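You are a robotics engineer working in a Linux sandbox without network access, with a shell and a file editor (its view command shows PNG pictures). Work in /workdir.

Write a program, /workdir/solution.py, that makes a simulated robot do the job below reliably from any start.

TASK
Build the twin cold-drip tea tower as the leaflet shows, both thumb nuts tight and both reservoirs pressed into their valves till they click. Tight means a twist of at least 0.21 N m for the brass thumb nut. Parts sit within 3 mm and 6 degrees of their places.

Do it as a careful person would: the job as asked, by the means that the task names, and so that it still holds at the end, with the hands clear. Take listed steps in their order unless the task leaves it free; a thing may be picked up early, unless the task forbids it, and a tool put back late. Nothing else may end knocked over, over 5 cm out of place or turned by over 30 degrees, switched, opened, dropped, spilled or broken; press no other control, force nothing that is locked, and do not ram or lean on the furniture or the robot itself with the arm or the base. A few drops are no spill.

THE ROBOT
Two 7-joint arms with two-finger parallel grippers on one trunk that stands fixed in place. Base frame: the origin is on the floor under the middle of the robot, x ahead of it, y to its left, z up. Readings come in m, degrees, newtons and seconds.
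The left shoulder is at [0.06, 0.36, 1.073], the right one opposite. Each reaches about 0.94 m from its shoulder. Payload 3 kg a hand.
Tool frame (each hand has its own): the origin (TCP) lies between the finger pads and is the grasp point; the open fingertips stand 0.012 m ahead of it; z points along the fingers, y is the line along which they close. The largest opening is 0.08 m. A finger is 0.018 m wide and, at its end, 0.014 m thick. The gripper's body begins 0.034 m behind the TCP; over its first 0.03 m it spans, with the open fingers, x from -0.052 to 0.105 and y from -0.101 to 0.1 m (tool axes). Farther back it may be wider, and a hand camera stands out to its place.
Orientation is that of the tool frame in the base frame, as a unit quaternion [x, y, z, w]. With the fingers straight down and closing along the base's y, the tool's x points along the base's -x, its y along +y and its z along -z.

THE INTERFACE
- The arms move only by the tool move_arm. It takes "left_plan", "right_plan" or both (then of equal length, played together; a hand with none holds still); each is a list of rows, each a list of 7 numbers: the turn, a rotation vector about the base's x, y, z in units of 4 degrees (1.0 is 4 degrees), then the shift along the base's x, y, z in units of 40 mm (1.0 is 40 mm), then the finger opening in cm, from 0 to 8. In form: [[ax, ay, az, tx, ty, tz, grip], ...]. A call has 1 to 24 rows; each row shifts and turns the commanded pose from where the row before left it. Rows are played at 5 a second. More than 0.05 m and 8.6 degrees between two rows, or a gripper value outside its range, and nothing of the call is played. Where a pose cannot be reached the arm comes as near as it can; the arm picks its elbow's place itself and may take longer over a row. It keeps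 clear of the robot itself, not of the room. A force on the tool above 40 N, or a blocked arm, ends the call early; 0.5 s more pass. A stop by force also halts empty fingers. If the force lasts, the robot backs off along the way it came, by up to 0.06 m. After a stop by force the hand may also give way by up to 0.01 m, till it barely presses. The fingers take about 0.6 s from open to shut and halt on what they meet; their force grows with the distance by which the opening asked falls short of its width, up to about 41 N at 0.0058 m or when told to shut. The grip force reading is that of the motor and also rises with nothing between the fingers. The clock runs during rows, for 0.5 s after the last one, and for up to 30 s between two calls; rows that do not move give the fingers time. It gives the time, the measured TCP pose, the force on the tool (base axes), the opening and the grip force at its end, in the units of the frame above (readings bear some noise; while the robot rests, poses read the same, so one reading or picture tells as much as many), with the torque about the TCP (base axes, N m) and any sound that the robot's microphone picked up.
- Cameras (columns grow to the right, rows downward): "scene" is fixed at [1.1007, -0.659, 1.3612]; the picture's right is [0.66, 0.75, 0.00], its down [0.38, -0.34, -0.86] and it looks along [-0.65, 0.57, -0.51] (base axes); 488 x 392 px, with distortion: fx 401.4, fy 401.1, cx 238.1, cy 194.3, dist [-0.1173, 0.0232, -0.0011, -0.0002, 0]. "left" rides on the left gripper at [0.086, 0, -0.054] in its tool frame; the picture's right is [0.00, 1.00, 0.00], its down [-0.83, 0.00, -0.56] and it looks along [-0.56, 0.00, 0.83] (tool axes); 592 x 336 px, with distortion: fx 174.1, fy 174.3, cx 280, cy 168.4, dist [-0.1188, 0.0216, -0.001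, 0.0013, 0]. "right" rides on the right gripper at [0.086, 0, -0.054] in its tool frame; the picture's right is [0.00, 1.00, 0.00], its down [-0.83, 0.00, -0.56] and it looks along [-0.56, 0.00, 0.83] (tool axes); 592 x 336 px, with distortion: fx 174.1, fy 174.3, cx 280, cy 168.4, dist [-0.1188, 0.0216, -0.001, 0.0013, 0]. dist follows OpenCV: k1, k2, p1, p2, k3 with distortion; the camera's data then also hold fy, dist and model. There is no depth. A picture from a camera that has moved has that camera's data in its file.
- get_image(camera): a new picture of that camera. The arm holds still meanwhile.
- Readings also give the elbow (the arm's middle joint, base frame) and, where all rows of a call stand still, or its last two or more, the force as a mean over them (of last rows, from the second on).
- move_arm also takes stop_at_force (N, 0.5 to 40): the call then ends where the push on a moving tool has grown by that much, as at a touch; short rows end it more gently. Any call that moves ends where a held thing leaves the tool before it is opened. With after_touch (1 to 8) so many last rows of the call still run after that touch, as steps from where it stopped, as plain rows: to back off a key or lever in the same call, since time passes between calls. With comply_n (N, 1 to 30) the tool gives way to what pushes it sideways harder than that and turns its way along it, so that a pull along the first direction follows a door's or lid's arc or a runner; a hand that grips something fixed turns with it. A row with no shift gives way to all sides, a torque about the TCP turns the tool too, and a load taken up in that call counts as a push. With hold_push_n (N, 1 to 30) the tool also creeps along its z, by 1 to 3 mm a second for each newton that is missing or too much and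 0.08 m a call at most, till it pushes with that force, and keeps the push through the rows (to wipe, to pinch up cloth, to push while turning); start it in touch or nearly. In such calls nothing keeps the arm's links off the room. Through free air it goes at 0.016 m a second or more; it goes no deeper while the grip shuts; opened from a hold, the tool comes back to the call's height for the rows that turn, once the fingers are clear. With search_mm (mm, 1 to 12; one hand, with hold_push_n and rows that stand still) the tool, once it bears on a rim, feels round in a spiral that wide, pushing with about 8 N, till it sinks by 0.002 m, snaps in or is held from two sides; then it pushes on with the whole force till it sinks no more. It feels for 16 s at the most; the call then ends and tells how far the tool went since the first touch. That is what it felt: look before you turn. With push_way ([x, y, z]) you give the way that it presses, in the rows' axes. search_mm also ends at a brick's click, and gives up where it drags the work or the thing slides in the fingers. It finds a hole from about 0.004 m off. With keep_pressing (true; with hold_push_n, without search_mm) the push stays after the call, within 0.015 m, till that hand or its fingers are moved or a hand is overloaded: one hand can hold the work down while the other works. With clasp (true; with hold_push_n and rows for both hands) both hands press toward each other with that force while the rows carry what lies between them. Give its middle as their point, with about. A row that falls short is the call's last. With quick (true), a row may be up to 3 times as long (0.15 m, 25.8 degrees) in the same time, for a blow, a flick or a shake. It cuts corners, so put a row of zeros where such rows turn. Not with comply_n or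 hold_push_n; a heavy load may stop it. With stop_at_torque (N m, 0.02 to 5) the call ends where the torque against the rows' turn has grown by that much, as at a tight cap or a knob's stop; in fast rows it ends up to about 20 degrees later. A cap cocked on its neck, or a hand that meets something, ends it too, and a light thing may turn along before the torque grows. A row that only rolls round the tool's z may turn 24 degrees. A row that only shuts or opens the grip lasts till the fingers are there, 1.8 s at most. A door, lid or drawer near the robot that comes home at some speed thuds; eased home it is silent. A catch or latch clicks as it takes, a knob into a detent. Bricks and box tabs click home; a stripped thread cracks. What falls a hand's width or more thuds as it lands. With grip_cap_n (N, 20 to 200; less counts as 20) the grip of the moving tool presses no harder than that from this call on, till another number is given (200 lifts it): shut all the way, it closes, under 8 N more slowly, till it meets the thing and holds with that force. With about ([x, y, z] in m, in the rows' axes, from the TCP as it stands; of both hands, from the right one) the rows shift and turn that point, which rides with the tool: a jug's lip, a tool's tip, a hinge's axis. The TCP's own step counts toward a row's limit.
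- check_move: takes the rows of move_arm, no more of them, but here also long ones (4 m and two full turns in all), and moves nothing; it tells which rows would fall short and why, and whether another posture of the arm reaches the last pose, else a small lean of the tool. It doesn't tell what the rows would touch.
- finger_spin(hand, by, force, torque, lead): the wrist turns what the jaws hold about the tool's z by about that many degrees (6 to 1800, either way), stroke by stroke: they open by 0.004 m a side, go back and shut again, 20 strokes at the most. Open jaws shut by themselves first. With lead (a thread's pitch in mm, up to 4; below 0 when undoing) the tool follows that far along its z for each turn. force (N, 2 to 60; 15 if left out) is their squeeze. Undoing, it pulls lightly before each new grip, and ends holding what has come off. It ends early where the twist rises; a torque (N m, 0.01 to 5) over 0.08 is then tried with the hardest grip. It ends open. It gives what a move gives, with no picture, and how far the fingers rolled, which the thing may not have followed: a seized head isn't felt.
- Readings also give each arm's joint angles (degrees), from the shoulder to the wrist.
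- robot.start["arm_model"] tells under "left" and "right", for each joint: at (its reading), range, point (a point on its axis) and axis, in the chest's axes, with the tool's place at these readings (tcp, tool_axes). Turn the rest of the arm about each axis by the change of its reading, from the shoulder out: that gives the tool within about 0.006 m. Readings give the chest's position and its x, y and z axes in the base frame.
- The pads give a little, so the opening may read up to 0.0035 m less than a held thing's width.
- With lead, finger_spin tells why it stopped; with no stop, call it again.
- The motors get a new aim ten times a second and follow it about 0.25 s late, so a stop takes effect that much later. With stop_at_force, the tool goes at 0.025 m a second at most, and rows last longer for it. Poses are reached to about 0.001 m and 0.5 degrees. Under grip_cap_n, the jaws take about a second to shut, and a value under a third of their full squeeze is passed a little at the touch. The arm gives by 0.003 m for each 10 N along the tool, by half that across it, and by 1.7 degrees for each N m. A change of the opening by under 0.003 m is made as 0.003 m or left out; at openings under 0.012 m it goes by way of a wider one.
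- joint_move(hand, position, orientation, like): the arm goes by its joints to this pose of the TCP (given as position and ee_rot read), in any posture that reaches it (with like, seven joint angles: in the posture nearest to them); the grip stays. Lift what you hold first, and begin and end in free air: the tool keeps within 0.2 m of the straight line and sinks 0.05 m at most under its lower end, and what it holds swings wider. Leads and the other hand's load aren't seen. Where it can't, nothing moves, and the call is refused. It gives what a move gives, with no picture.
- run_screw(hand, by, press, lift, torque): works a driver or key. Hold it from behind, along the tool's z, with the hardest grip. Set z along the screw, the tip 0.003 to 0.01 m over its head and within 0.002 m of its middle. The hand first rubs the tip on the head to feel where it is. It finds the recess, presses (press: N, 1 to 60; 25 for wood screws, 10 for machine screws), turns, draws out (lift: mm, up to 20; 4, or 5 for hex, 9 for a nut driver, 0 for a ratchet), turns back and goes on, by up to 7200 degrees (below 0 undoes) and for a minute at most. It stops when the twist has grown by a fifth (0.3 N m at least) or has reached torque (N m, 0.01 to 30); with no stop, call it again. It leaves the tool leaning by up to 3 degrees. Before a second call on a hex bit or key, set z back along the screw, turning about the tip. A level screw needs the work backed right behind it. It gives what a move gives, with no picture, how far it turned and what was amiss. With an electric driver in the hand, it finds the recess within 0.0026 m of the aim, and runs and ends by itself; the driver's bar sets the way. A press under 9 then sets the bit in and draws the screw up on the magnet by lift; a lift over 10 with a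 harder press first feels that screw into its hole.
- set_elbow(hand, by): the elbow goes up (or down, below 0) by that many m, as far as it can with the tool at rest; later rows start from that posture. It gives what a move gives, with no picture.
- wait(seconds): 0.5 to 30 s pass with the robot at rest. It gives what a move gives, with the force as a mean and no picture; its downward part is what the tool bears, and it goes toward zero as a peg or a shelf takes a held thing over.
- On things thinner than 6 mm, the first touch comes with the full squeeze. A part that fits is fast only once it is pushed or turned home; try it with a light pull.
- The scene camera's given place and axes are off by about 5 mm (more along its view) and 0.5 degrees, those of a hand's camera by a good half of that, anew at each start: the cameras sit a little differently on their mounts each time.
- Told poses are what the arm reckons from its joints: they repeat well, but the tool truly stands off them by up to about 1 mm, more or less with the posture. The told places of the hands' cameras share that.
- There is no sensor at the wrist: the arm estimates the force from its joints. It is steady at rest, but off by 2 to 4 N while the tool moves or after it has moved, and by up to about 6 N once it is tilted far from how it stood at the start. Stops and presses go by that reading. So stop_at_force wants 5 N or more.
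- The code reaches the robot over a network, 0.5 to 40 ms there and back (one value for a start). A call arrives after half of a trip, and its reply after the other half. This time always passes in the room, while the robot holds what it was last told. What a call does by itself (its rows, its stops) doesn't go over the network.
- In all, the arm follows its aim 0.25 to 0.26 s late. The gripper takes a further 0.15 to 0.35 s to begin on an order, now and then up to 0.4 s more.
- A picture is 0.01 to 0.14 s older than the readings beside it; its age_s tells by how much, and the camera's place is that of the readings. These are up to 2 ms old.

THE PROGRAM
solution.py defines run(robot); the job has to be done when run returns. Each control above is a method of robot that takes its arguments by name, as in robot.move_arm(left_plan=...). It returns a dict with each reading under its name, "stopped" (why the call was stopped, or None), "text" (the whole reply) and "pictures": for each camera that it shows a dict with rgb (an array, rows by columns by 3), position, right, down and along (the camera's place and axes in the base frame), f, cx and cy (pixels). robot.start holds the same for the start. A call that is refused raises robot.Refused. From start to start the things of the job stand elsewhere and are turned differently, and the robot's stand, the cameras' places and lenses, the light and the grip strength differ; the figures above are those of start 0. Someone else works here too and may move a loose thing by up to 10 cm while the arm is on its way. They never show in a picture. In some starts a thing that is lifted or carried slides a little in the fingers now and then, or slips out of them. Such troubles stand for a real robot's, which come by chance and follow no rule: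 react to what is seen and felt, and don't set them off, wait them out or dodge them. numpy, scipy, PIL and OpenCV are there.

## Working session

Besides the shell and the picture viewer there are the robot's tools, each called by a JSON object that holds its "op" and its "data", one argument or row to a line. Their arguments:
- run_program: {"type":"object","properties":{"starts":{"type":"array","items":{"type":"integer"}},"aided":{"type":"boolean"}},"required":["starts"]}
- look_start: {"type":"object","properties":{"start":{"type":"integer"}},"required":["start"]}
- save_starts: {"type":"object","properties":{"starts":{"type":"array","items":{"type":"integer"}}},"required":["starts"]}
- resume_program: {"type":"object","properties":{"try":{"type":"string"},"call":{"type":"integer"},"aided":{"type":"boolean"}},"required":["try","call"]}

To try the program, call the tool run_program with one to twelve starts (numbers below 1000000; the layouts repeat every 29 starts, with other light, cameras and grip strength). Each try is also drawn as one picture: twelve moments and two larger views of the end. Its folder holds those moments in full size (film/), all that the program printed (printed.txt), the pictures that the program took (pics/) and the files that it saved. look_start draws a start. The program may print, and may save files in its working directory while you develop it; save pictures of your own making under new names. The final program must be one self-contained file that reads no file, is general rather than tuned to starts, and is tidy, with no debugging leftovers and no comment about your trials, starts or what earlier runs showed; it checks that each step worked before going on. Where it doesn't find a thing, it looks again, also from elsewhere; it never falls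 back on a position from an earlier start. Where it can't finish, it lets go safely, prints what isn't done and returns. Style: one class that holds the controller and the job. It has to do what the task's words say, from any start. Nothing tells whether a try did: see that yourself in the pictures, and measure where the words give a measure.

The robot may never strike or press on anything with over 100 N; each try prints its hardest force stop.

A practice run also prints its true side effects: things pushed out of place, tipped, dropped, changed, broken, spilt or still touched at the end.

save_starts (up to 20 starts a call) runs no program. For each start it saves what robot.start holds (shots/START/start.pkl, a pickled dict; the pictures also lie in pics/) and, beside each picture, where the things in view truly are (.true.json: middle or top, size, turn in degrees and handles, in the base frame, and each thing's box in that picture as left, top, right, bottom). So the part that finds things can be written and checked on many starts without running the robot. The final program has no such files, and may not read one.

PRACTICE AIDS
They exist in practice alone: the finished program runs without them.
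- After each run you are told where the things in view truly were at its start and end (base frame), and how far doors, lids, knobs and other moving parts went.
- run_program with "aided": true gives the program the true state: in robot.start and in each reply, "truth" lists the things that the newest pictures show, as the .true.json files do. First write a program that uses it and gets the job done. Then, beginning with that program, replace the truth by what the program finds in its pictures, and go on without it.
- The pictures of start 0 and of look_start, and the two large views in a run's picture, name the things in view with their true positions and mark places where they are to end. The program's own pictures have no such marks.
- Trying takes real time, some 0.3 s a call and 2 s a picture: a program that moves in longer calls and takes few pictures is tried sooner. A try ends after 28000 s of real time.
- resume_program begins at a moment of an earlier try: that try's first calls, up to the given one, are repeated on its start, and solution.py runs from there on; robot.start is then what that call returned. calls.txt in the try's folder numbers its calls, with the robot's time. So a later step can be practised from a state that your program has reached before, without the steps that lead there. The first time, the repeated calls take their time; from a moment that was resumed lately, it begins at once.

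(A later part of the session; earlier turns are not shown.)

```bash
cd /workdir; cat src/d_job.py | tail -n +331
```

```text
            touched = self.lower(arm, max(arm.p[2] - 0.024, home - 0.012), 0.001)
            if not touched and arm.p[2] > home + 0.016:
                touched = self.lower(arm, home + 0.006, 0.004, 8)
            touched = touched or self.lower(arm, home - 0.012, 0.001)
            self.check_hold(arm)
            if not touched:
                raise Setback(f"the {kind} found nothing to rest on")
            if arm.p[2] < home + margin:
                return goal
            before, margin = carried(self.look(arm), arm.held.grip), np.clip(0.4 * entry, margin, 0.01)
            self.play({arm.hand: []}, 2, hold_push_n=7, search_mm=3, push_way=[0, 0, -1])
            view = self.look(arm)
            self.check_grip(arm, view)
            after = carried(view, arm.held.grip)
            if after.p[2] < before.p[2] - 0.0025 and not fallen(goal):
                foot = after.p - after.R[:, 2] * KINDS[kind].solids[-1][2]
                goal = placed([*foot[:2], goal.p[2]], heading(goal))
            position, angles = self.holding_pose(arm, goal, yaw)
            self.go(arm, [*position[:2], arm.p[2] + 0.001], angles)
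        raise Setback(f"the {kind} does not go in")

    def release(self, arm, width):
        arm.held = None
        self.set_fingers(arm, width + 0.01)
        self.go(arm, arm.p + 0.03 * UP, step=0.01)

    def set_down(self, arm, spot, yaw):
        """Sets the held part down on the table or into a holder."""
        part, solids = arm.held.part, KINDS[arm.held.kind].solids
        neck = solids[-1][2] - solids[0][2] if part.kind in IN_HOLDERS and not fallen(spot) else 0.0
        self.travel(arm, *self.holding_pose(arm, spot, yaw, neck + 0.025))
        self.check_grip(arm, self.look(arm))
        self.creep(arm, *self.holding_pose(arm, spot, yaw, neck + 0.006))
        part.pose = self.insert(arm, spot, yaw, neck)
        self.loose.append(part)
        self.release(arm, KINDS[part.kind].width)

    def drag(self, plan):
        """Dips the fingertips into a shelf's two holes and draws it along the table."""
        arm, part, way = plan.arm, plan.part, plan.spot.p - plan.part.pose.p
        self.approach(plan, self.tower_solids() + self.loose_solids(part))
        start = arm.p
        self.feel(arm, self.rows(arm, start + way, step=0.005), 12)
        part.pose.p += arm.p - start
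        self.go(arm, arm.p + 0.03 * UP, step=0.01)

    # ------------------------------------------------------------------ fitting parts

    def find_tower(self, views, guesses=()):
        """Finds the tower near its last place, or else near one of the guesses."""
        outline = list(KINDS["base"].outline)
        for seat in self.seats:
            if seat.filled:
                top = KINDS[seat.kind].outline[:4 if seat.kind == "shelf" else 1]
                outline += moved(top, seat.x, seat.top - BASE_TOP)
        last, fits = self.tower, []
        for self.tower in (last, *guesses):
            fits.append(self.fit(outline, views, self.tower, [0.01, 0.01, 0.0007, 0.05, 0.05, 2],
                                 self.tower_solids(), shifts(0.008, 0.008, 0, 0.001)))
        self.tower, pose = last, max(fits, key=lambda fit: fit.quality)
        if pose.quality < 0.35:
            raise Setback("the tower is not where it was")
        self.tower = placed([*pose.p[:2], BASE_TOP], heading(pose))

    def aim(self, seat, views):
        """Where the part will come to rest, measured on the very part or rod that is to guide it."""
        goal, under = self.seat_pose(seat), None
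        if seat.guide == "base":
            return goal
        if seat.guide in ("rod", "rods"):
            places = (0.0,) if seat.guide == "rod" else (-ROD_X, ROD_X)
            outline = [element for x in places
                       for element in (flanks(-0.06, -0.002, 0.0039, x), ring(0, 0.003, x, "far"))]
            guess = placed([*goal.p[:2], ROD_TOP], heading(goal))
        else:
            under = [other for other in self.seats
                     if other.filled and other.kind == seat.guide and other.x in (0, seat.x)][-1]
            outline, guess = KINDS[under.kind].outline, self.seat_pose(under)
        lengthy = seat.guide in ("rods", "shelf")
        pose = self.fit(outline, views, guess, [0.002, 0.002, 0.001, 0.1, 0.1, 0.5 if lengthy else 0.01],
                        self.tower_solids([under]))
        offset = (goal.p - guess.p) @ guess.R
        return placed([*(pose.p + pose.R @ (offset * (1, 1, 0)))[:2], seat.top + seat.short], heading(pose))

    def view_seat(self, arm, seat, angles):
        """Pictures of the seat from places where the held part does not hide it."""
        goal, views = self.seat_pose(seat), []
        height, eye = self.travel_height(arm, angles), attitude(angles) @ CAMERA_PLACE
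        drop = height + eye[2] - seat.top + KINDS[seat.kind].solids[-1][2]
        back = 0.02 + drop * np.tan(np.radians(max(0, -angles[1])))
        spots = {"rod": [(0, 0.05), (0, -0.05)],
                 "rods": [(-ROD_X, 0.08), (ROD_X, 0.08), (ROD_X, -0.08), (-ROD_X, -0.08)]}.get(seat.guide, [(0, 0)])
        for along, aside in spots:
            place = goal.p + placed(UP, angles[0]).R @ [along - back - abs(aside) / 3, aside, 0] - eye
            self.travel(arm, self.within_reach(arm, [*place[:2], height], angles), angles)
            views.append(self.look(arm))
            if arm.held:
                self.check_grip(arm, views[-1])
        return views

    def fit_in(self, arm, seat, yaw):
        """Carries the held part to its seat, lowers it home, lets go and looks how it sits."""
        views = self.view_seat(arm, seat, self.holding_pose(arm, self.seat_pose(seat), yaw)[1])
        self.find_tower(views)
        goal, above = self.aim(seat, views), seat.entry - seat.short
        self.travel(arm, *self.holding_pose(arm, goal, yaw, above + 0.025))
        for lift in (0.006, 0.003):
            views.append(self.look(arm))
            self.check_grip(arm, views[-1])
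            goal = self.aim(seat, views)
            self.creep(arm, *self.holding_pose(arm, goal, yaw, above + lift))
        if seat.kind == "shelf":
            for ledge in (ROD_TOP, ROD_STEP):
                self.thread(arm, goal, yaw, ledge)
        self.heard = []
        goal = self.insert(arm, goal, yaw, above)
        arm.held, seat.filled, seat.askew, seat.doubted = None, True, None, False
        if seat.kind == "reservoir":
            self.press(arm, seat)
        self.release(arm, KINDS[seat.kind].width)
        self.go(arm, arm.p + 0.03 * UP, rest=3)
        self.inspect(arm, seat, goal)
        print(f"A {seat.kind} stands {'beside' if seat.askew else 'in'} its seat.")

    def inspect(self, arm, seat, goal):
        """Looks at the part just fitted, and notes it where it stands beside its seat or is not to be seen."""
        outline, views = KINDS[seat.kind].outline, [self.look(arm)]
        spread = [0.001, 0.001, 0.001, 0.1, 0.1, 1 if seat.kind == "shelf" else 0.1]
        seated = self.fit(outline, views, goal, spread, self.tower_solids([seat]))
        if seated.quality > 0.45 and abs(seated.p[2] - goal.p[2]) < 0.003:
            return
        views += self.view_seat(arm, seat, arm.angles)
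        self.find_tower(views)
        goal, solids = self.seat_pose(seat), self.tower_solids([seat])
        goal.p[2] += seat.short
        seated = self.fit(outline, views, goal, spread, solids)
        pose = self.fit(outline, views, goal, [0.01] * 3 + spread[3:], solids, shifts(0.01, 0.01, 0.01, 0.002))
        if pose.quality > max(0.55, 1.6 * seated.quality) and np.linalg.norm(pose.p - goal.p) > 0.004:
            seat.askew = placed(pose.p, heading(pose))
        elif seated.quality < 0.2:
            seat.doubted = True
            raise Setback(f"the {seat.kind} is not to be seen in its seat")

    def plan_regrip(self, seat, pose, grasps=None):
        """A plan to grip the part that was put into this seat and has this pose, and what else is on the tower."""
        seat.filled, part = False, Record(kind=seat.kind, pose=pose, detours=0, weighed=-1)
        plan = self.plan([part], [self.seat_pose(seat)], grasps=grasps and self.grasps(part, False)[:grasps])
        solids, seat.filled = self.tower_solids(), True
        if plan.gap < 0:
            raise Setback(f"the {seat.kind} on the tower cannot be reached")
        return plan, solids

    def refit(self, seat):
        """Lifts a part that stands beside its seat and fits it again."""
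        plan, solids = self.plan_regrip(seat, seat.askew)
        self.grip(plan, solids)
        seat.filled, seat.doubted = False, True
        self.lift(plan.arm, seat.entry + 0.01)
        self.fit_in(plan.arm, seat, plan.put_yaw)

    def press(self, arm, seat):
        """Presses a reservoir into its valve until the click is heard."""
        for force in (30, 36):
            if not seat.fast:
                self.lower(arm, arm.p[2] - 0.02, 0.001, force)
                seat.fast = any("snap" in sound or "click" in sound for sound in self.heard)
        print(f"The reservoir {'clicked' if seat.fast else 'did not click'}.")

    def nudge(self, arm):
        """Turns the hand a little the way that tightens, and returns the twist then felt."""
        self.go(arm, angles=arm.angles - (0.8, 0, 0), rest=1)
        return self.reading[arm.hand + "_moment"][2]

    def twist_borne(self, arm, yaw):
        """Grips the nut by the flats that the open fingers face, twists it on, and returns the twist that it bears.

        The wrist first unwinds by half turns to near this yaw.
        """
        flats = yaw + (arm.angles[0] - yaw + 90) % 180 - 90
        self.set_fingers(arm, KINDS["nut"].width + 0.02)
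        self.go(arm, angles=(flats + 6, 0, 0))
        idle, twists, most = np.mean([self.nudge(arm) for _ in range(5)]), [], 0.0
        self.set_fingers(arm, 0)
        while len(twists) < 12 and most < TWIST:
            twists.append(self.nudge(arm) - idle)
            most = max(most, sum(twists[-2:]) / 2)
        self.set_fingers(arm, KINDS["nut"].width + 0.01)
        return most

    def tighten(self, arm, seat):
        """Runs the nut between the fingers down its thread until it is tight."""
        yaw = arm.angles[0]
        for _ in range(5):
            height = arm.p[2]
            self.note(self.robot.finger_spin(hand=arm.hand, by=1800, force=25, torque=TWIST, lead=PITCH))
            stopped, arm.opening = self.reading["stopped"], self.reading[arm.hand + "_grip_width"]
            self.resync(arm)
            self.look(arm)
            seat.short = max(0.0, seat.short - height + arm.p[2])
            if stopped and "twist" not in stopped:
                raise Setback(f"turning the nut ended early ({stopped})")
            if stopped or height - arm.p[2] < 0.001:
                twist = self.twist_borne(arm, yaw)
                seat.fast = twist > LEAST_TWIST
                print(f"The nut bears a twist of {twist:.2f} N m.")
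            if seat.fast or arm.p[2] < seat.top - 0.004:
                return

    def fasten(self, seat):
        """Grips a nut from straight above and tightens it, or grips a reservoir again and presses it home."""
        pose = self.seat_pose(seat)
        pose.p[2] += seat.short
        plan, solids = self.plan_regrip(seat, pose, 1)
        self.approach(plan, solids)
        if seat.kind == "nut":
            self.tighten(plan.arm, seat)
        else:
            self.set_fingers(plan.arm, 0)
            self.press(plan.arm, seat)
        self.release(plan.arm, KINDS[seat.kind].width)

    # ------------------------------------------------------------------ the job

    def next_move(self):
        """Does the next thing that the leaflet asks for. Returns False when nothing is left to do."""
        for seat in self.seats:
            if seat.filled and (seat.askew or not seat.fast) and seat.tries < 3:
                seat.tries += 1
                (self.refit if seat.askew else self.fasten)(seat)
                return True
        seats = self.open_seats()
        if not seats:
            return False
        plan = self.next_plan(seats)
        if plan.dragged:
            plan.part.detours += 1
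            self.drag(plan)
        elif plan.spot:
            self.take(plan)
            plan.part.detours += 1
            self.set_down(plan.arm, plan.spot, plan.put_yaw)
        else:
            self.take(plan)
            self.fit_in(plan.arm, seats[plan.goal], plan.put_yaw)
        return True

    def free_hands(self):
        """Puts a held part back where it came from, or at least down on something, and lifts both hands clear."""
        for arm in self.arms.values():
            if arm.held:
                try:
                    self.lower(arm, arm.p[2] + 0.03, 0.005, 15)
                    self.check_hold(arm)
                    self.set_down(arm, arm.held.part.pose, arm.held.yaw)
                except Setback as setback:
                    print(f"While putting it back: {setback}.")
            arm.held = None
            width = self.set_fingers(arm, 0) if arm.opening == 0 else 0.0
            if width > 0.002:
                self.lower(arm, TABLE + 0.014, 0.003)
                self.release(arm, width)
            self.rise(arm, self.travel_height(arm, arm.angles))

    def build(self):
        faults = (Setback, self.robot.Refused, ValueError, cv2.error)
        setbacks, surveyed, working = [], False, True
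        while working:
            try:
                if not surveyed:
                    self.free_hands()
                    self.survey()
                    surveyed = True
                working = self.next_move()
            except faults as setback:
                print(f"Setback: {setback}.")
                setbacks.append(sum(seat.filled for seat in self.seats))
                surveyed, working = False, setbacks.count(setbacks[-1]) < MAX_SETBACKS
                for arm in self.arms.values():
                    self.resync(arm)
        try:
            self.free_hands()
            for arm in self.arms.values():
                self.park(arm)
        except faults as setback:
            print(f"The arms are not parked: {setback}.")
        undone = [f"a {seat.kind} is not {'home' if seat.filled else 'fitted'}"
                  for seat in self.seats if seat.askew or not (seat.filled and seat.fast)]
        print(f"Not done: {'; '.join(undone)}." if undone else "The tower is built.")
```

```bash
cd /workdir; cat src/a_head.py
```

```text
"""Builds the twin cold-drip tea tower with two arms and their hand cameras.

Parts are found by colour, located by fitting their outlines to the pictures, taken with a grasp that
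keeps the arm clear of everything else, and lowered into place under a force guard.
Lengths are in metres, angles in degrees; a part's own frame has its origin in the middle of its top.
"""
from itertools import product
from types import SimpleNamespace as Record

import cv2
import numpy as np
from scipy.spatial.transform import Rotation

TABLE = 0.74
BASE_TOP = 0.766
ROD_TOP = 0.99
ROD_STEP = 0.974  # where the threaded studs widen into the rods
ROD_X = 0.112
SEAT_X = 0.042
ELBOW_Y = 0.385  # the wall stands close beside the left shoulder
SAFE_GAP = 0.003
TIGHT_GAP = 0.001
TWIST = 0.3  # N m; well above the 0.21 asked for, since the reading is noisy
LEAST_TWIST = 0.24
PITCH = 1.25  # mm
PLAIN = 0.5  # a part is plainly seen when this share of its outline lies on edges
MAX_SETBACKS = 8  # in a row, with no part fitted in between
IN_HOLDERS = ("brew glass", "valve", "reservoir")
VESSELS = ("beaker", "brew glass", "reservoir")
HANDS = ("left", "right")
PARKED = {"left": np.array([0.47, 0.37, 1.18]), "right": np.array([0.47, -0.43, 1.18])}
UP = np.array([0.0, 0.0, 1.0])
FINGERS_DOWN = np.diag([-1.0, 1.0, -1.0])
CAMERA_AXES = Rotation.from_euler("xyz", [-34.24, 0, 90], degrees=True).as_matrix()
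CAMERA_PLACE = np.array([0.0859, 0.0, -0.0543])

# Spheres that cover the wrist and the forearm: outward, back along the forearm, sideways, radius.
LINKS = np.array([(0, 0, -0.012, 0.058), (0, 0, 0.04, 0.058), (0, 0, 0.082, 0.06), (0.045, 0, 0, 0.057),
                  (0, 0.05, 0.085, 0.055), (0, 0.1, 0.075, 0.052), (0, 0.15, 0.05, 0.055)]
                 + [(0, back, 0, 0.063) for back in np.arange(0.08, 0.4, 0.04)])

# Mean and spread of log brightness, log red/green and log blue/green, all relative to the table.
COLOURS = {
    "table": ((-0.08, 0.01, 0.0), (0.26, 0.045, 0.055)),
    "wood": ((0.18, -0.085, 0.115), (0.15, 0.035, 0.045)),
    "amber": ((-0.36, 0.09, -0.1), (0.16, 0.06, 0.09)),
    "black": ((-1.2, -0.23, 0.42), (0.35, 0.08, 0.10)),
    "grey": ((-0.1, -0.24, 0.42), (0.22, 0.05, 0.06)),
    "white": ((0.38, -0.235, 0.39), (0.14, 0.05, 0.07)),
    "glass": ((-0.11, -0.11, 0.245), (0.13, 0.04, 0.06)),
    "gold": ((0.1, -0.05, -0.29), (0.4, 0.09, 0.10)),
    "bronze": ((-0.6, 0.24, -0.58), (0.22, 0.09, 0.18)),
    "blue": ((-0.6, -0.4, 0.85), (0.35, 0.25, 0.22)),
}


# Outline elements. shade is +1 where the part is brighter than what lies beyond the edge, -1 where darker.
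def ring(z, r, x=0.0, half="all", shade=0):
    return Record(form="ring", at=np.array([x, 0, z]), r=r, half=half, shade=shade)


def flanks(z0, z1, r, x=0.0, shade=0):
    return Record(form="flanks", at=np.array([x, 0, z0]), height=z1 - z0, r=r, shade=shade)


def frame(hx, y0, y1, z0, z1, shade=0):
    corners = np.array([[-hx, y0, z0], [hx, y0, z0], [hx, y1, z1], [-hx, y1, z1]])
    at = corners.mean(0)
    return [Record(form="line", at=at, a=corners[i - 1] - at, b=corners[i] - at, shade=shade) for i in range(4)]


def tucked(element, steepest):
    """An element under an overhang, which shows only to sight lines flatter than this slope."""
    return Record(**vars(element), steepest=steepest)


def moved(outline, x, z):
    return [Record(**{**vars(element), "at": element.at + (x, 0, z)}) for element in outline]


# Colour probes: the share of these points at height z that has (or, if not wanted, lacks) the colours.
def disc(colours, z, r0, r1, wanted=True):
    points = np.mgrid[-r1:r1 + 1e-6:0.001, -r1:r1 + 1e-6:0.001].reshape(2, -1).T
    radius = np.hypot(*points.T)
    return Record(colours=colours, z=z, points=points[(radius >= r0) & (radius <= r1)], wanted=wanted)


def strip(colours, z, x0, x1, y0, y1, wanted=True):
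    points = np.mgrid[x0:x1:0.001, y0:y1:0.001].reshape(2, -1).T
    return Record(colours=colours, z=z, points=points, wanted=wanted)


def board(hx, hy):
    return [strip("wood", -0.002, -hx + 0.004, hx - 0.004, -hy + 0.003, hy - 0.003),
            strip("wood", -0.002, -hx, hx, hy + 0.004, hy + 0.012, False),
            strip("wood", -0.002, -hx, hx, -hy - 0.012, -hy - 0.004, False),
            strip("wood", -0.002, hx + 0.004, hx + 0.014, -hy, hy, False),
            strip("wood", -0.002, -hx - 0.014, -hx - 0.004, -hy, hy, False)]


SHEET = 0.307 * np.array([np.sin(np.radians(30)), np.cos(np.radians(30))])

# top: height of a part's top as it is laid out; width and depth: where the fingers take it;
# room: half length and radius of the place that it takes up; solids: (radius, depth of top, depth of bottom).
KINDS = {
    "base": Record(
        top=BASE_TOP, yaws=range(-88, 92, 4), probes=board(0.135, 0.055),
        outline=frame(0.135, -0.055, 0.055, 0, 0, 1) + [
            element for side in (-1, 1) for element in (
                flanks(0.005, 0.08, 0.0086, side * ROD_X), flanks(0.095, 0.219, 0.004, side * ROD_X),
                ring(0, 0.0293, side * SEAT_X, "near"))]),
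    "leaflet": Record(
        top=TABLE, yaws=range(-12, 13, 2),
        probes=[strip("white grey", 0, -0.205, 0.205, 0.001, 0.007),
                strip("white grey", 0, -0.205, 0.205, -0.01, -0.002, False)] + [
                    strip("white grey", 0.05, x - 0.006, x + 0.006, 0.02, 0.036, abs(x) < 0.212)
                    for x in (-0.222, -0.204, 0.204, 0.222)],
        outline=frame(0.212, 0.0025, SHEET[0], 0.0043, SHEET[1], 1)),
    "beaker": Record(
        top=0.806, width=0.056, depth=0.01, room=(0.0, 0.04),
        probes=[disc("glass white", -0.045, 0, 0.02), disc("glass white", -0.064, 0, 0.024)],
        solids=[(0.028, 0, 0.066)],
        outline=[ring(0, 0.028), ring(0, 0.0255), flanks(-0.062, -0.004, 0.028), ring(-0.066, 0.028, half="near")]),
    "shelf": Record(
        top=0.767, width=0.052, depth=0.003, yaws=range(-88, 92, 4), room=(0.1, 0.03),
        probes=board(0.13, 0.026), solids=[(0.0, 0, 0.015)],
        outline=frame(0.13, -0.026, 0.026, 0, 0) + [
            ring(0, r, side * x) for side in (-1, 1) for x, r in ((SEAT_X, 0.0119), (ROD_X, 0.0046))]),
    "brew glass": Record(
        top=0.832, width=0.054, depth=0.01,
        probes=[disc("amber bronze", -0.012, 0, 0.02), disc("amber bronze", -0.04, 0, 0.02),
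                disc("grey", -0.055, 0.024, 0.04)],
        solids=[(0.027, 0, 0.055), (0.011, 0.055, 0.082)],
        outline=[ring(0, 0.027), ring(0, 0.0242), flanks(-0.052, -0.004, 0.0265), ring(-0.055, 0.026, half="near")]),
    "filter": Record(
        top=0.804, width=0.012, depth=0.001,
        probes=[disc("white", -0.061, 0.005, 0.019), disc("white", -0.061, 0.027, 0.033, False)],
        solids=[(0.006, 0, 0.014), (0.002, 0.014, 0.061), (0.0225, 0.061, 0.064)],
        outline=[ring(-0.061, 0.0225, half="far", shade=1), ring(-0.063, 0.0225, half="near", shade=1),
                 ring(0, 0.006, half="far"), flanks(-0.013, -0.002, 0.006), ring(-0.014, 0.006, half="near")]),
    "spacer": Record(
        top=0.832, width=0.0174, depth=0.001, room=(0.0, 0.018),
        probes=[disc("bronze", -0.075, 0, 0.005), disc("bronze", -0.045, 0, 0.005),
                disc("bronze gold", -0.015, 0, 0.005), disc("bronze", 0.03, 0, 0.005, False)],
        solids=[(0.0087, 0, 0.092)],
        outline=[ring(0, 0.0087), ring(0, 0.0047, shade=-1), flanks(-0.09, -0.003, 0.0087),
                 ring(-0.092, 0.0087, half="near")]),
    "nut": Record(
        top=0.757, width=0.029, depth=0.004,
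        probes=[disc("gold", 0, 0.006, 0.013), disc("gold", 0, 0.019, 0.025, False)],
        solids=[(0.015, 0, 0.011), (0.009, 0.011, 0.017)],
        outline=[ring(0, 0.0145), ring(0, 0.004, shade=-1), ring(-0.011, 0.0145, half="near"),
                 tucked(ring(-0.017, 0.009, half="near"), 0.5), tucked(flanks(-0.017, -0.013, 0.009), 0.3)]),
    "valve": Record(
        top=0.792, width=0.034, depth=0.004,
        probes=[disc("black", 0, 0, 0.015), disc("black", 0, 0.022, 0.028, False)],
        solids=[(0.017, 0, 0.015), (0.011, 0.015, 0.043)],
        outline=[ring(0, 0.017, half="far"), ring(0, 0.007, shade=-1), flanks(-0.014, -0.001, 0.017),
                 ring(-0.015, 0.017, half="near")]),
    "reservoir": Record(
        top=0.824, width=0.056, depth=0.012,
        probes=[disc("blue", -0.012, 0, 0.022), disc("blue", -0.05, 0, 0.022)],
        solids=[(0.028, 0, 0.067), (0.0065, 0.067, 0.081)],
        outline=[ring(0, 0.028), ring(0, 0.0252), flanks(-0.063, -0.004, 0.0275), ring(-0.067, 0.027, half="near")]),
    "lid": Record(
        top=0.768, width=0.015, depth=0.003,
        probes=[disc("wood", -0.014, 0.012, 0.026), disc("wood", -0.014, 0.034, 0.04, False),
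                disc("gold bronze", -0.004, 0, 0.006)],
        solids=[(0.0075, 0, 0.014), (0.029, 0.014, 0.02), (0.024, 0.02, 0.028)],
        outline=[ring(-0.014, 0.029), ring(-0.02, 0.029, half="near"), ring(0, 0.0075, half="far"),
                 flanks(-0.013, -0.002, 0.0075), ring(-0.014, 0.0075, half="near")]),
}

# How the parts that can fall over come to lie: the lean of their axis, the height of their origin, their colours.
FALLEN = {"beaker": (90, 0.028, "grey white glass"), "brew glass": (90, 0.027, "amber bronze"),
          "filter": (106, 0.0058, "white grey glass"), "spacer": (90, 0.0087, "bronze gold"),
          "valve": (67, 0.0218, "black"), "reservoir": (90, 0.028, "blue")}


def turn(vector):
    """The rotation matrix of a rotation vector in radians."""
    return cv2.Rodrigues(np.asarray(vector, float))[0]


def placed(position, yaw=0.0, lean=0.0):
    """A pose that is upright, or whose top leans toward the heading yaw."""
    return Record(p=np.array(position, float), R=turn(UP * np.radians(yaw)) @ turn([0, np.radians(lean), 0]))


def carried(tool, grip):
    """The pose of a part in the room, given its pose in the tool's frame."""
    return Record(p=tool.p + tool.R @ grip.p, R=tool.R @ grip.R)


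def heading(pose):
    return np.degrees(np.arctan2(-pose.R[0, 1], pose.R[1, 1]))


def lean_toward(pose, yaw):
    return np.degrees(np.arctan2(pose.R[:2, 2] @ (np.cos(np.radians(yaw)), np.sin(np.radians(yaw))), pose.R[2, 2]))


def fallen(pose):
    return pose.R[2, 2] < 0.7


def on_rests(shelf):
    """Whether a loose shelf lies on its rests rather than flat on the table."""
    return shelf.pose.p[2] > KINDS["shelf"].top - 0.006


def settled(pose):
    """A fitted pose made exactly upright or, for a fallen part, rid of any turn about its own axis."""
    if not fallen(pose):
        return placed(pose.p, heading(pose))
    yaw = np.degrees(np.arctan2(pose.R[1, 2], pose.R[0, 2]))
    return placed(pose.p, yaw, lean_toward(pose, yaw))


def outline_of(kind, pose):
    """A part's outline as seen from above, which for a fallen one is from its side."""
    if not fallen(pose):
        return KINDS[kind].outline
    sides = [[flanks(-bottom, -top, r), ring(-top, r, half="top"), ring(-bottom, r, half="bottom")]
             for r, top, bottom in KINDS[kind].solids]
    if kind in VESSELS:
        sides[0] = KINDS[kind].outline
    return sum(sides, [])


def attitude(angles):
    """The tool's axes for a yaw, a tilt about the closing line and a roll, all from fingers down."""
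    return Rotation.from_euler("ZYX", angles, degrees=True).as_matrix() @ FINGERS_DOWN


def angles_of(axes, near_yaw):
    yaw, tilt, roll = Rotation.from_matrix(axes @ FINGERS_DOWN).as_euler("ZYX", degrees=True)
    return np.array([near_yaw + (yaw - near_yaw + 180) % 360 - 180, tilt, roll])


def pad_reach(tilt):
    """How far below its middle a finger's square pad reaches at this tilt."""
    return 0.009 * (abs(np.cos(np.radians(tilt))) + abs(np.sin(np.radians(tilt))))


def shifts(x, y, z, step, turns=((0, 0, 0),), lever=(0, 0, 0)):
    """A grid of shifts that reaches this far to either side, each with every one of the turns (rotation vectors).

    The turns are about a pivot, from which lever leads to the part's origin.
    """
    ranges = [np.arange(-round(r / step), round(r / step) + 1) * step for r in (x, y, z)]
    grid = np.stack(np.meshgrid(*ranges, [0], [0], [0]), -1).reshape(-1, 6)
    return np.vstack([grid + np.r_[turn(vector) @ lever - lever, vector] for vector in np.radians(turns)])


def column(centre, top, radius=0.0, half=(0.0, 0.0), yaw=0.0, bottom=0.0, slope=0.0):
    """An upright box with rounded corners, which also serves as a cylinder; its top may rise along its y."""
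    return [centre[0], centre[1], np.cos(np.radians(yaw)), np.sin(np.radians(yaw)), *half, radius, top, bottom, slope]


def distances(points, columns, hollow_below=False):
    """Signed distance of each point from each column; unless hollow_below, they reach down to the floor."""
    cx, cy, c, s, hx, hy, radius, top, bottom, slope = np.array(columns, np.float32).T
    x, y, z = np.moveaxis(points.astype(np.float32), -1, 0)[..., None]
    across = c * (y - cy) - s * (x - cx)
    u, v = np.abs(c * (x - cx) + s * (y - cy)) - hx, np.abs(across) - hy
    side = np.hypot(np.maximum(u, 0), np.maximum(v, 0)) + np.minimum(np.maximum(u, v), 0) - radius
    high = (z - top - slope * across) / np.hypot(1, slope)
    if hollow_below:
        high = np.maximum(high, bottom - z)
    return np.hypot(np.maximum(side, 0), np.maximum(high, 0)) + np.minimum(np.maximum(side, high), 0)


def beads(xs, ys, zs, radius):
    """Spheres (x, y, z, radius) on a grid."""
    return np.stack(np.meshgrid(xs, ys, zs, [radius]), -1).reshape(-1, 4)


# Seats on the tower in the leaflet's order: the part, its places along the tower, the height of its top when
# home, how far above that it meets its hole or rod, how far above it comes to rest, and what it is lined up with.
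STEPS = [
    ("beaker", (-SEAT_X, SEAT_X), 0.827, 0.005, 0.0, "base"),
    ("shelf", (0.0,), 0.8665, 0.139, 0.0, "rods"),
    ("brew glass", (-SEAT_X, SEAT_X), 0.923, 0.026, 0.0, "shelf"),
    ("filter", (-SEAT_X, SEAT_X), 0.936, 0.051, 0.0, "brew glass"),
    ("spacer", (-ROD_X, ROD_X), 0.959, 0.124, 0.0, "rod"),
    ("shelf", (0.0,), 0.9735, 0.032, 0.0, "rods"),
    ("nut", (-ROD_X, ROD_X), 0.9905, 0.017, 0.009, "rod"),
    ("valve", (-SEAT_X, SEAT_X), 0.9885, 0.028, 0.0, "shelf"),
    ("reservoir", (-SEAT_X, SEAT_X), 1.0555, 0.014, 0.001, "valve"),
    ("lid", (-SEAT_X, SEAT_X), 1.0755, 0.008, 0.0, "reservoir"),
]


class Setback(Exception):
    """A step did not work; the message says what was seen or felt."""
```

```bash
cd /workdir; cat src/c_see.py; sed -n 590,640p runs/037_start125/calls.txt | tr '\n' ';'; ls runs/037_start125/pics | grep png | tail -110 | head -60 | tr '\n' ' '
```

```text
    # ------------------------------------------------------------------ pictures

    def make_view(self, hand, picture, gap):
        """A picture with the pose that the tool had, which the camera's data give without noise."""
        u, _, vt = np.linalg.svd(np.c_[picture["right"], picture["down"], picture["along"]])
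        axes = u @ vt @ CAMERA_AXES.T
        view = Record(hand=hand, R=axes, p=np.array(picture["position"]) - axes @ CAMERA_PLACE,
                      image=np.asarray(picture["rgb"], np.float32), shares=None, load=[], dist=picture["dist"],
                      lens=(picture["f"], picture.get("fy", picture["f"]), picture["cx"], picture["cy"]))
        view.free = np.zeros(view.image.shape[:2], np.uint8)
        view.free[3:-3, 3:-3] = 1
        mount = self.arms[hand].mount
        boxes = [((-0.034, 0.034), (y, y + 0.052), (-0.05, -0.033)) for y in (-0.104, -0.052, 0, 0.052)]
        for side in (-1, 1):
            boxes.append(((-0.01, 0.01), side * (gap / 2 + np.array([0, 0.016])), (-0.008, 0.0135)))
            boxes.append(((-0.012, 0.012), side * (gap / 2 + np.array([0.004, 0.029])), (-0.036, -0.006)))
        for box in boxes:
            corners = np.array(np.meshgrid(*box)).reshape(3, -1).T
            pixels = self.pixels(view, (corners - mount.p) @ mount.R)
            hull = cv2.convexHull(np.round(pixels).astype(np.int32))
            cv2.fillConvexPoly(view.free, hull, 0)
        view.free = cv2.erode(view.free, np.ones((3, 3), np.uint8))
        return view

    def camera(self, view):
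        mount = self.arms[view.hand].mount
        return Record(p=view.p + view.R @ mount.p, R=view.R @ mount.R)

    @staticmethod
    def pixels(view, rays):
        """Where points given in the camera's axes lie in the picture."""
        depth = np.maximum(rays[..., 2], np.hypot(rays[..., 0], rays[..., 1]) / 3 + 1e-6)
        x, y = rays[..., 0] / depth, rays[..., 1] / depth
        k1, k2, p1, p2, k3 = view.dist
        r2 = x * x + y * y
        k = 1 + r2 * (k1 + r2 * (k2 + r2 * k3))
        return np.stack([view.lens[0] * (x * k + 2 * p1 * x * y + p2 * (r2 + 2 * x * x)) + view.lens[2],
                         view.lens[1] * (y * k + p1 * (r2 + 2 * y * y) + 2 * p2 * x * y) + view.lens[3]], -1)

    def project(self, view, points):
        camera = self.camera(view)
        return self.pixels(view, (points - camera.p) @ camera.R)

    @staticmethod
    def sample(image, pixels, how=cv2.INTER_LINEAR):
        return cv2.remap(image, np.atleast_3d(pixels).reshape(len(pixels), -1, 2).astype(np.float32), None, how)

    def colour_shares(self, view):
        """For each named colour, how likely each pixel is to have it."""
        if view.shares is None:
            logs = np.log(cv2.GaussianBlur(view.image, (0, 0), 0.6) + 8)
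            features = np.dstack([logs[..., 1], logs[..., 0] - logs[..., 1], logs[..., 2] - logs[..., 1]])
            on_table = self.project(view, np.mgrid[0.27:0.95:0.01, -0.26:0.3:0.01, TABLE:TABLE + 1].T.reshape(-1, 3))
            seen = self.sample(features, on_table)[self.sample(view.free, on_table, cv2.INTER_NEAREST) > 0]
            table = np.median(seen, 0)
            for _ in range(3):
                table = np.median(seen[np.argsort((np.abs(seen - table) / [5, 1, 1.5]).max(1))[:len(seen) // 2]], 0)
            likely = {name: np.exp(-0.5 * (((features - table - np.float32(mean)) / np.float32(spread)) ** 2).sum(2))
                      for name, (mean, spread) in COLOURS.items()}
            total = sum(likely.values()) + 0.02
            view.shares = {name: (value / total).astype(np.float16) for name, value in likely.items()}
        return view.shares

    # ------------------------------------------------------------------ finding parts

    def candidates(self, model, views, count, solids=(), known=()):
        """The known poses and the places on the table whose colours fit the model best, as (score, pose)."""
        step = 0.002
        grid = np.moveaxis(np.mgrid[0.16:1.02:step, -0.34:0.48:step].astype(np.float32), 0, -1)
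        layers = {}
        for probe in model.probes:
            if (probe.colours, probe.z) in layers:
                continue
            points = np.dstack([grid, np.full(grid.shape[:2], model.top + probe.z, np.float32)])
            total, weights = 0.0, 1e-3
            for view in views:
                pixels, eye = self.project(view, points), self.camera(view).p
                share = sum(self.colour_shares(view)[name].astype(np.float32) for name in probe.colours.split())
                steep = (eye[2] - points[..., 2]) / np.linalg.norm(points - eye, axis=2)
                weight = self.sample(view.free, pixels, cv2.INTER_NEAREST) * steep ** 3
                total, weights = total + weight * self.sample(share, pixels), weights + weight
            layers[probe.colours, probe.z] = (total / weights).astype(np.float32)
        best, best_yaw = np.zeros(grid.shape[:2]), np.zeros(grid.shape[:2])
        for yaw in getattr(model, "yaws", [0]):
            score = 1.0
            for probe in model.probes:
                cells = np.round(probe.points @ placed(UP, yaw).R[:2, :2].T / step).astype(int)
                size = np.abs(cells).max(0)
                kernel = np.zeros(2 * size + 1, np.float32)
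                np.add.at(kernel, tuple((cells + size).T), 1 / len(cells))
                share = cv2.filter2D(layers[probe.colours, probe.z], -1, kernel, borderType=cv2.BORDER_CONSTANT)
                score = score * np.clip(share if probe.wanted else 1 - share, 0.02, 1)
            best_yaw[score > best] = yaw
            best = np.maximum(best, score)
        if solids:
            best[distances(np.dstack([grid, np.zeros(best.shape)]), solids).min(2) < 0.004] = 0
        found = [(1.5 * best[np.linalg.norm(grid - pose.p[:2], axis=2) < 0.006].max(initial=0), pose) for pose in known]
        for _ in range(count):
            cell = np.unravel_index(best.argmax(), best.shape)
            pose = placed([*grid[cell], model.top], best_yaw[cell])
            found.append((best[cell], pose))
            half_length, radius = getattr(model, "room", (0.0, 0.03))
            along, across = np.abs((grid - grid[cell]) @ pose.R[:2, :2]).transpose(2, 0, 1)
            best[np.hypot(np.maximum(along - half_length, 0), across) < radius] = 0
        return found

    # ------------------------------------------------------------------ fitting outlines

    @staticmethod
    def outline_points(outline, eye):
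        """Points on an outline as seen from eye, with their tangents, outward normals and element numbers."""
        rows = []
        for number, element in enumerate(outline):
            sight = eye - element.at
            if sight[2] > getattr(element, "steepest", np.inf) * (np.hypot(*sight[:2]) + 1e-6):
                continue
            if element.form == "dots":
                points, along, outward = element.points, element.along, element.outward
            elif element.form == "line":
                span = element.b - element.a
                count = int(np.clip(80 * np.linalg.norm(span) / np.linalg.norm(sight - element.a - span / 2), 4, 70))
                points = element.a + np.outer((np.arange(count) + 0.5) / count, span)
                along, outward = np.tile(span, (count, 1)), np.tile(element.a + element.b, (count, 1))
            elif element.form == "ring":
                count = int(np.clip(550 * element.r / np.linalg.norm(sight), 10, 120))
                angles = np.arange(count) * 2 * np.pi / count
                outward = np.c_[np.cos(angles), np.sin(angles), 0 * angles]
                near = outward @ sight > element.r
                outward = outward[{"all": near | True, "near": near, "far": ~near,
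                                   "top": near | (sight[2] > 0), "bottom": near | (sight[2] < 0)}[element.half]]
                points, along = element.r * outward, np.cross(UP, outward)
            else:
                away = np.hypot(*sight[:2])
                if away < 1.5 * element.r:
                    continue
                subtended = np.arctan2(away, sight[2] - element.height) - np.arctan2(away, sight[2])
                count = int(np.clip(87 * subtended, 1, 50))
                angles = np.arctan2(sight[1], sight[0]) + np.repeat([-1, 1], count) * np.arccos(element.r / away)
                outward = np.c_[np.cos(angles), np.sin(angles), 0 * angles]
                heights = (np.arange(count) + 0.5) / count * element.height
                points, along = element.r * outward + np.outer(np.tile(heights, 2), UP), np.tile(UP, (2 * count, 1))
            rows.append(np.c_[points + element.at, along, outward, np.full(len(points), number)])
        rows = np.vstack(rows)
        return rows[:, :3], rows[:, 3:6], rows[:, 6:9], rows[:, 9].astype(int)

    def visible_outline(self, view, outline, pose, solids):
        """The outline's points in the part's frame that this view shows, with their normals in the picture."""
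        eye = self.camera(view).p
        local, along, outward, number = self.outline_points(outline, (eye - pose.p) @ pose.R)
        points = local @ pose.R.T + pose.p
        pixels = self.project(view, points)
        normal = (self.project(view, points + 1e-4 * along @ pose.R.T) - pixels)[:, ::-1] * (1, -1)
        normal /= np.linalg.norm(normal, axis=1)[:, None] + 1e-12
        normal *= np.sign(((self.project(view, points + 1e-4 * outward @ pose.R.T) - pixels) * normal).sum(1))[:, None]
        seen = self.sample(view.free, pixels, cv2.INTER_NEAREST)[:, 0] > 0
        rays = points[:, None] + (eye - points)[:, None] * np.linspace(0.03, 0.9, 60)[:, None]
        for columns, margin in ((solids, -0.0015), (view.load, 0.0015)):
            if columns and seen.any():
                seen[seen] = distances(rays[seen], columns, True).min((1, 2)) > margin
        shade = np.array([element.shade for element in outline])[number]
        return Record(view=view, local=local[seen], normal=normal[seen], number=number[seen], shade=shade[seen])

    def contrast(self, track, pixels, offsets):
        """The colour step across each outline point, moved along its normal by each of the offsets."""
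        along = track.normal[:, None, ::-1] * (0.8, -0.8)
        spots = pixels[:, None] + offsets[:, None] * track.normal[:, None]
        step = sum(sign * self.sample(track.view.image, spots - sign * 0.5 * track.normal[:, None] + k * along,
                                      cv2.INTER_CUBIC) for sign in (1, -1) for k in (-1, 0, 1)) / 3
        return np.linalg.norm(step, axis=2) * (track.shade[:, None] * step.sum(2) >= 0)

    def nearest_edges(self, track, pixels, reach):
        """How far along its normal each point's edge lies, in pixels, and how strong that edge is."""
        offsets = np.arange(-reach - 0.5, reach + 0.51, 0.25)
        step = self.contrast(track, pixels, offsets)
        peaks = (step[:, 1:-1] >= step[:, :-2]) & (step[:, 1:-1] > step[:, 2:])
        worth = peaks * np.sqrt(step[:, 1:-1]) * np.exp(-0.5 * (offsets[1:-1] / reach) ** 2)
        best, rows = worth.argmax(1) + 1, np.arange(len(step))
        a, b, c = (step[rows, best + k] for k in (-1, 0, 1))
        between = np.clip(0.125 * (a - c) / np.minimum(a - 2 * b + c, -1e-6), -0.125, 0.125)
        return offsets[best] + between, b * peaks.any(1)

    def best_shift(self, tracks, pose, search):
        """Of these shifts of the part, the one that lays its outline on the strongest edges."""
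        score, turns = np.zeros(len(search)), Rotation.from_rotvec(search[:, 3:]).as_matrix()
        for track in tracks:
            points = np.einsum("hij,pj->phi", turns, track.local @ pose.R.T, optimize=True) + search[:, :3] + pose.p
            pixels = self.project(track.view, points)
            across, down = (self.sample(cv2.Sobel(track.view.image, -1, *order, scale=0.125), pixels)
                            for order in ((1, 0), (0, 1)))
            step = across * np.float32(track.normal[:, :1, None]) + down * np.float32(track.normal[:, 1:, None])
            step = np.linalg.norm(step, axis=2) * (track.shade[:, None] * step.sum(2) <= 0)
            score += (step / (step + 9) * self.sample(track.view.free, pixels, cv2.INTER_NEAREST)).sum(0)
        return search[score.argmax()]

    def fit(self, outline, views, guess, spread, solids=(), search=None, calibrate=None):
        """Fits an outline to the views. spread is how far the pose may be off the guess (3 shifts, 3 turns).

        search holds shifts to try first. With calibrate (six such spreads) the camera mounts are fitted too.
        The result's quality is the share of the visible outline that lies on an edge; support is its length.
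        """
        pose = Record(p=guess.p.copy(), R=guess.R.copy(), quality=0.0, support=0, shown=0,
                      growth=np.zeros(len(outline)))
        hands = sorted({view.hand for view in views}) if calibrate else []
        spreads = np.r_[spread, np.tile(calibrate or [], len(hands))].reshape(-1, 6) * np.repeat([1, np.pi / 180], 3)
        spreads = np.r_[spreads.ravel(), [0.1 if element.form == "dots" else 0.4 for element in outline]]
        state = np.zeros(len(spreads))
        for stage, reach in enumerate((5, 4, 3, 2, 1.5, 1.5) if calibrate else (2.5, 2, 1.5, 1.25, 1.25)):
            if stage in (0, 2):
                tracks = [self.visible_outline(view, outline, pose, solids) for view in views]
                tracks = [track for track in tracks if len(track.local) > 3]
                if not tracks:
                    return pose
            if stage == 0 and search is not None:
                state[:6] = self.best_shift(tracks, pose, search)
                pose.p, pose.R = pose.p + state[:3], turn(state[3:6]) @ pose.R
            rows, errors, strengths, cells = [], [], [], []
            for number, track in enumerate(tracks):
                view, points = track.view, track.local @ pose.R.T + pose.p
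                pixels = self.project(view, points)
                growth = state[-len(outline):][track.number]
                error, strength = self.nearest_edges(track, pixels + growth[:, None] * track.normal, reach)
                slope = ((self.project(view, points[:, None] + 1e-5 * np.eye(3)) - pixels[:, None])
                         * track.normal[:, None]).sum(2) / 1e-5
                blocks = [slope, np.cross(points - pose.p, slope)]
                for hand in hands:
                    blocks += [-(hand == view.hand) * block @ view.R
                               for block in (slope, np.cross(points - self.camera(view).p, slope))]
                rows.append(np.hstack(blocks + [np.eye(len(outline))[track.number]]))
                errors.append(error)
                strengths.append(strength)
                cells.append(pixels // 2 @ (1, 1000) + 1e6 * number)
            rows, errors, strengths = np.vstack(rows), np.concatenate(errors), np.concatenate(strengths)
            change = np.zeros(len(state))
            for _ in range(4):
                left = errors - rows @ change
                weights = strengths ** 2 / (strengths ** 2 + 80) / (1 + (left / (0.35 * reach)) ** 2) ** 2 / 0.7 ** 2
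                information = rows.T @ (weights[:, None] * rows) + np.diag(spreads ** -2.0)
                change = np.linalg.solve(information, rows.T @ (weights * errors) - state / spreads ** 2)
            state += change
            pose.p, pose.R = pose.p + change[:3], turn(change[3:6]) @ pose.R
            for k, hand in enumerate(hands, 1):
                mount = self.arms[hand].mount
                mount.p, mount.R = mount.p + change[6 * k:6 * k + 3], turn(change[6 * k + 3:6 * k + 6]) @ mount.R
        on_edge = (np.abs(left) < 0.5) & (strengths > 5)
        pose.quality, pose.shown = on_edge.mean(), len(on_edge)
        pose.support = len(set(np.concatenate(cells)[on_edge]))
        pose.growth = state[-len(outline):]
        return pose

    def imprint(self, view, outline, pose):
        """The edges that the picture really shows of a part, as an outline by which to know it again."""
        track = self.visible_outline(view, outline, pose, ())
        points, growth = track.local @ pose.R.T + pose.p, pose.growth[track.number]
        pixels, axes = self.project(view, points), self.camera(view).R[:, :2]
        error, strength = self.nearest_edges(track, pixels + growth[:, None] * track.normal, 1.25)
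        outward, along = track.normal @ axes.T, track.normal[:, ::-1] * (1, -1) @ axes.T
        scale = ((self.project(view, points + 1e-5 * outward) - pixels) * track.normal).sum(1) / 1e-5
        points += outward * ((growth + error) / scale)[:, None] - pose.p
        points, along, outward = (rows[strength > 4] @ pose.R for rows in (points, along, outward))
        return [Record(form="dots", at=np.zeros(3), points=points, along=along, outward=outward, shade=0)]

590 1148.3 s move_arm;591 1149.7 s move_arm;592 1151.0 s move_arm;593 1151.0 s get_image;594 1153.1 s move_arm;595 1154.5 s move_arm;596 1155.8 s move_arm;597 1157.0 s joint_move;598 1161.3 s move_arm;599 1163.3 s move_arm;600 1163.3 s get_image;601 1165.1 s move_arm;602 1165.1 s get_image;603 1166.0 s move_arm;604 1167.9 s move_arm;605 1167.9 s get_image;606 1169.7 s move_arm;607 1169.8 s get_image;608 1171.9 s move_arm;609 1173.2 s move_arm;610 1174.3 s move_arm;611 1175.5 s move_arm;612 1176.6 s move_arm;613 1177.3 s move_arm;614 1181.8 s move_arm;615 1184.1 s move_arm;616 1184.1 s get_image;617 1184.2 s get_image;618 1186.1 s move_arm;619 1186.1 s get_image;620 1186.2 s get_image;621 1187.9 s move_arm;622 1187.9 s get_image;623 1188.0 s get_image;624 1189.7 s move_arm;625 1189.7 s get_image;626 1189.7 s get_image;627 1191.6 s move_arm;628 1191.6 s get_image;629 1191.7 s get_image;630 1223.0 s move_arm;631 1224.5 s move_arm;632 1225.8 s move_arm;633 1228.7 s move_arm;634 1231.2 s move_arm;635 1231.2 s get_image;636 1231.3 s get_image;637 1233.2 s move_arm;638 1233.2 s get_image;639 1233.3 s get_image;640 1235.0 s move_arm;507_right.png 509_right.png 513_right.png 516_right.png 522_right.png 524_right.png 526_right.png 529_right.png 532_right.png 535_right.png 537_right.png 565_left.png 567_left.png 570_left.png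 572_left.png 576_left.png 580_left.png 582_left.png 591_left.png 595_left.png 597_left.png 600_left.png 602_left.png 607_left.png 610_left.png 612_left.png 620_left.png 624_left.png 626_left.png 629_left.png 632_left.png 637_left.png 640_left.png 642_left.png 649_left.png 656_right.png 658_right.png 661_right.png 663_right.png 673_left.png 674_right.png 676_left.png 677_right.png 679_left.png 680_right.png 682_left.png 683_right.png 685_left.png 686_right.png 692_left.png 693_right.png 695_left.png 696_right.png 698_left.png 699_right.png 701_left.png 702_right.png 704_left.png 705_right.png 713_left.png 
```

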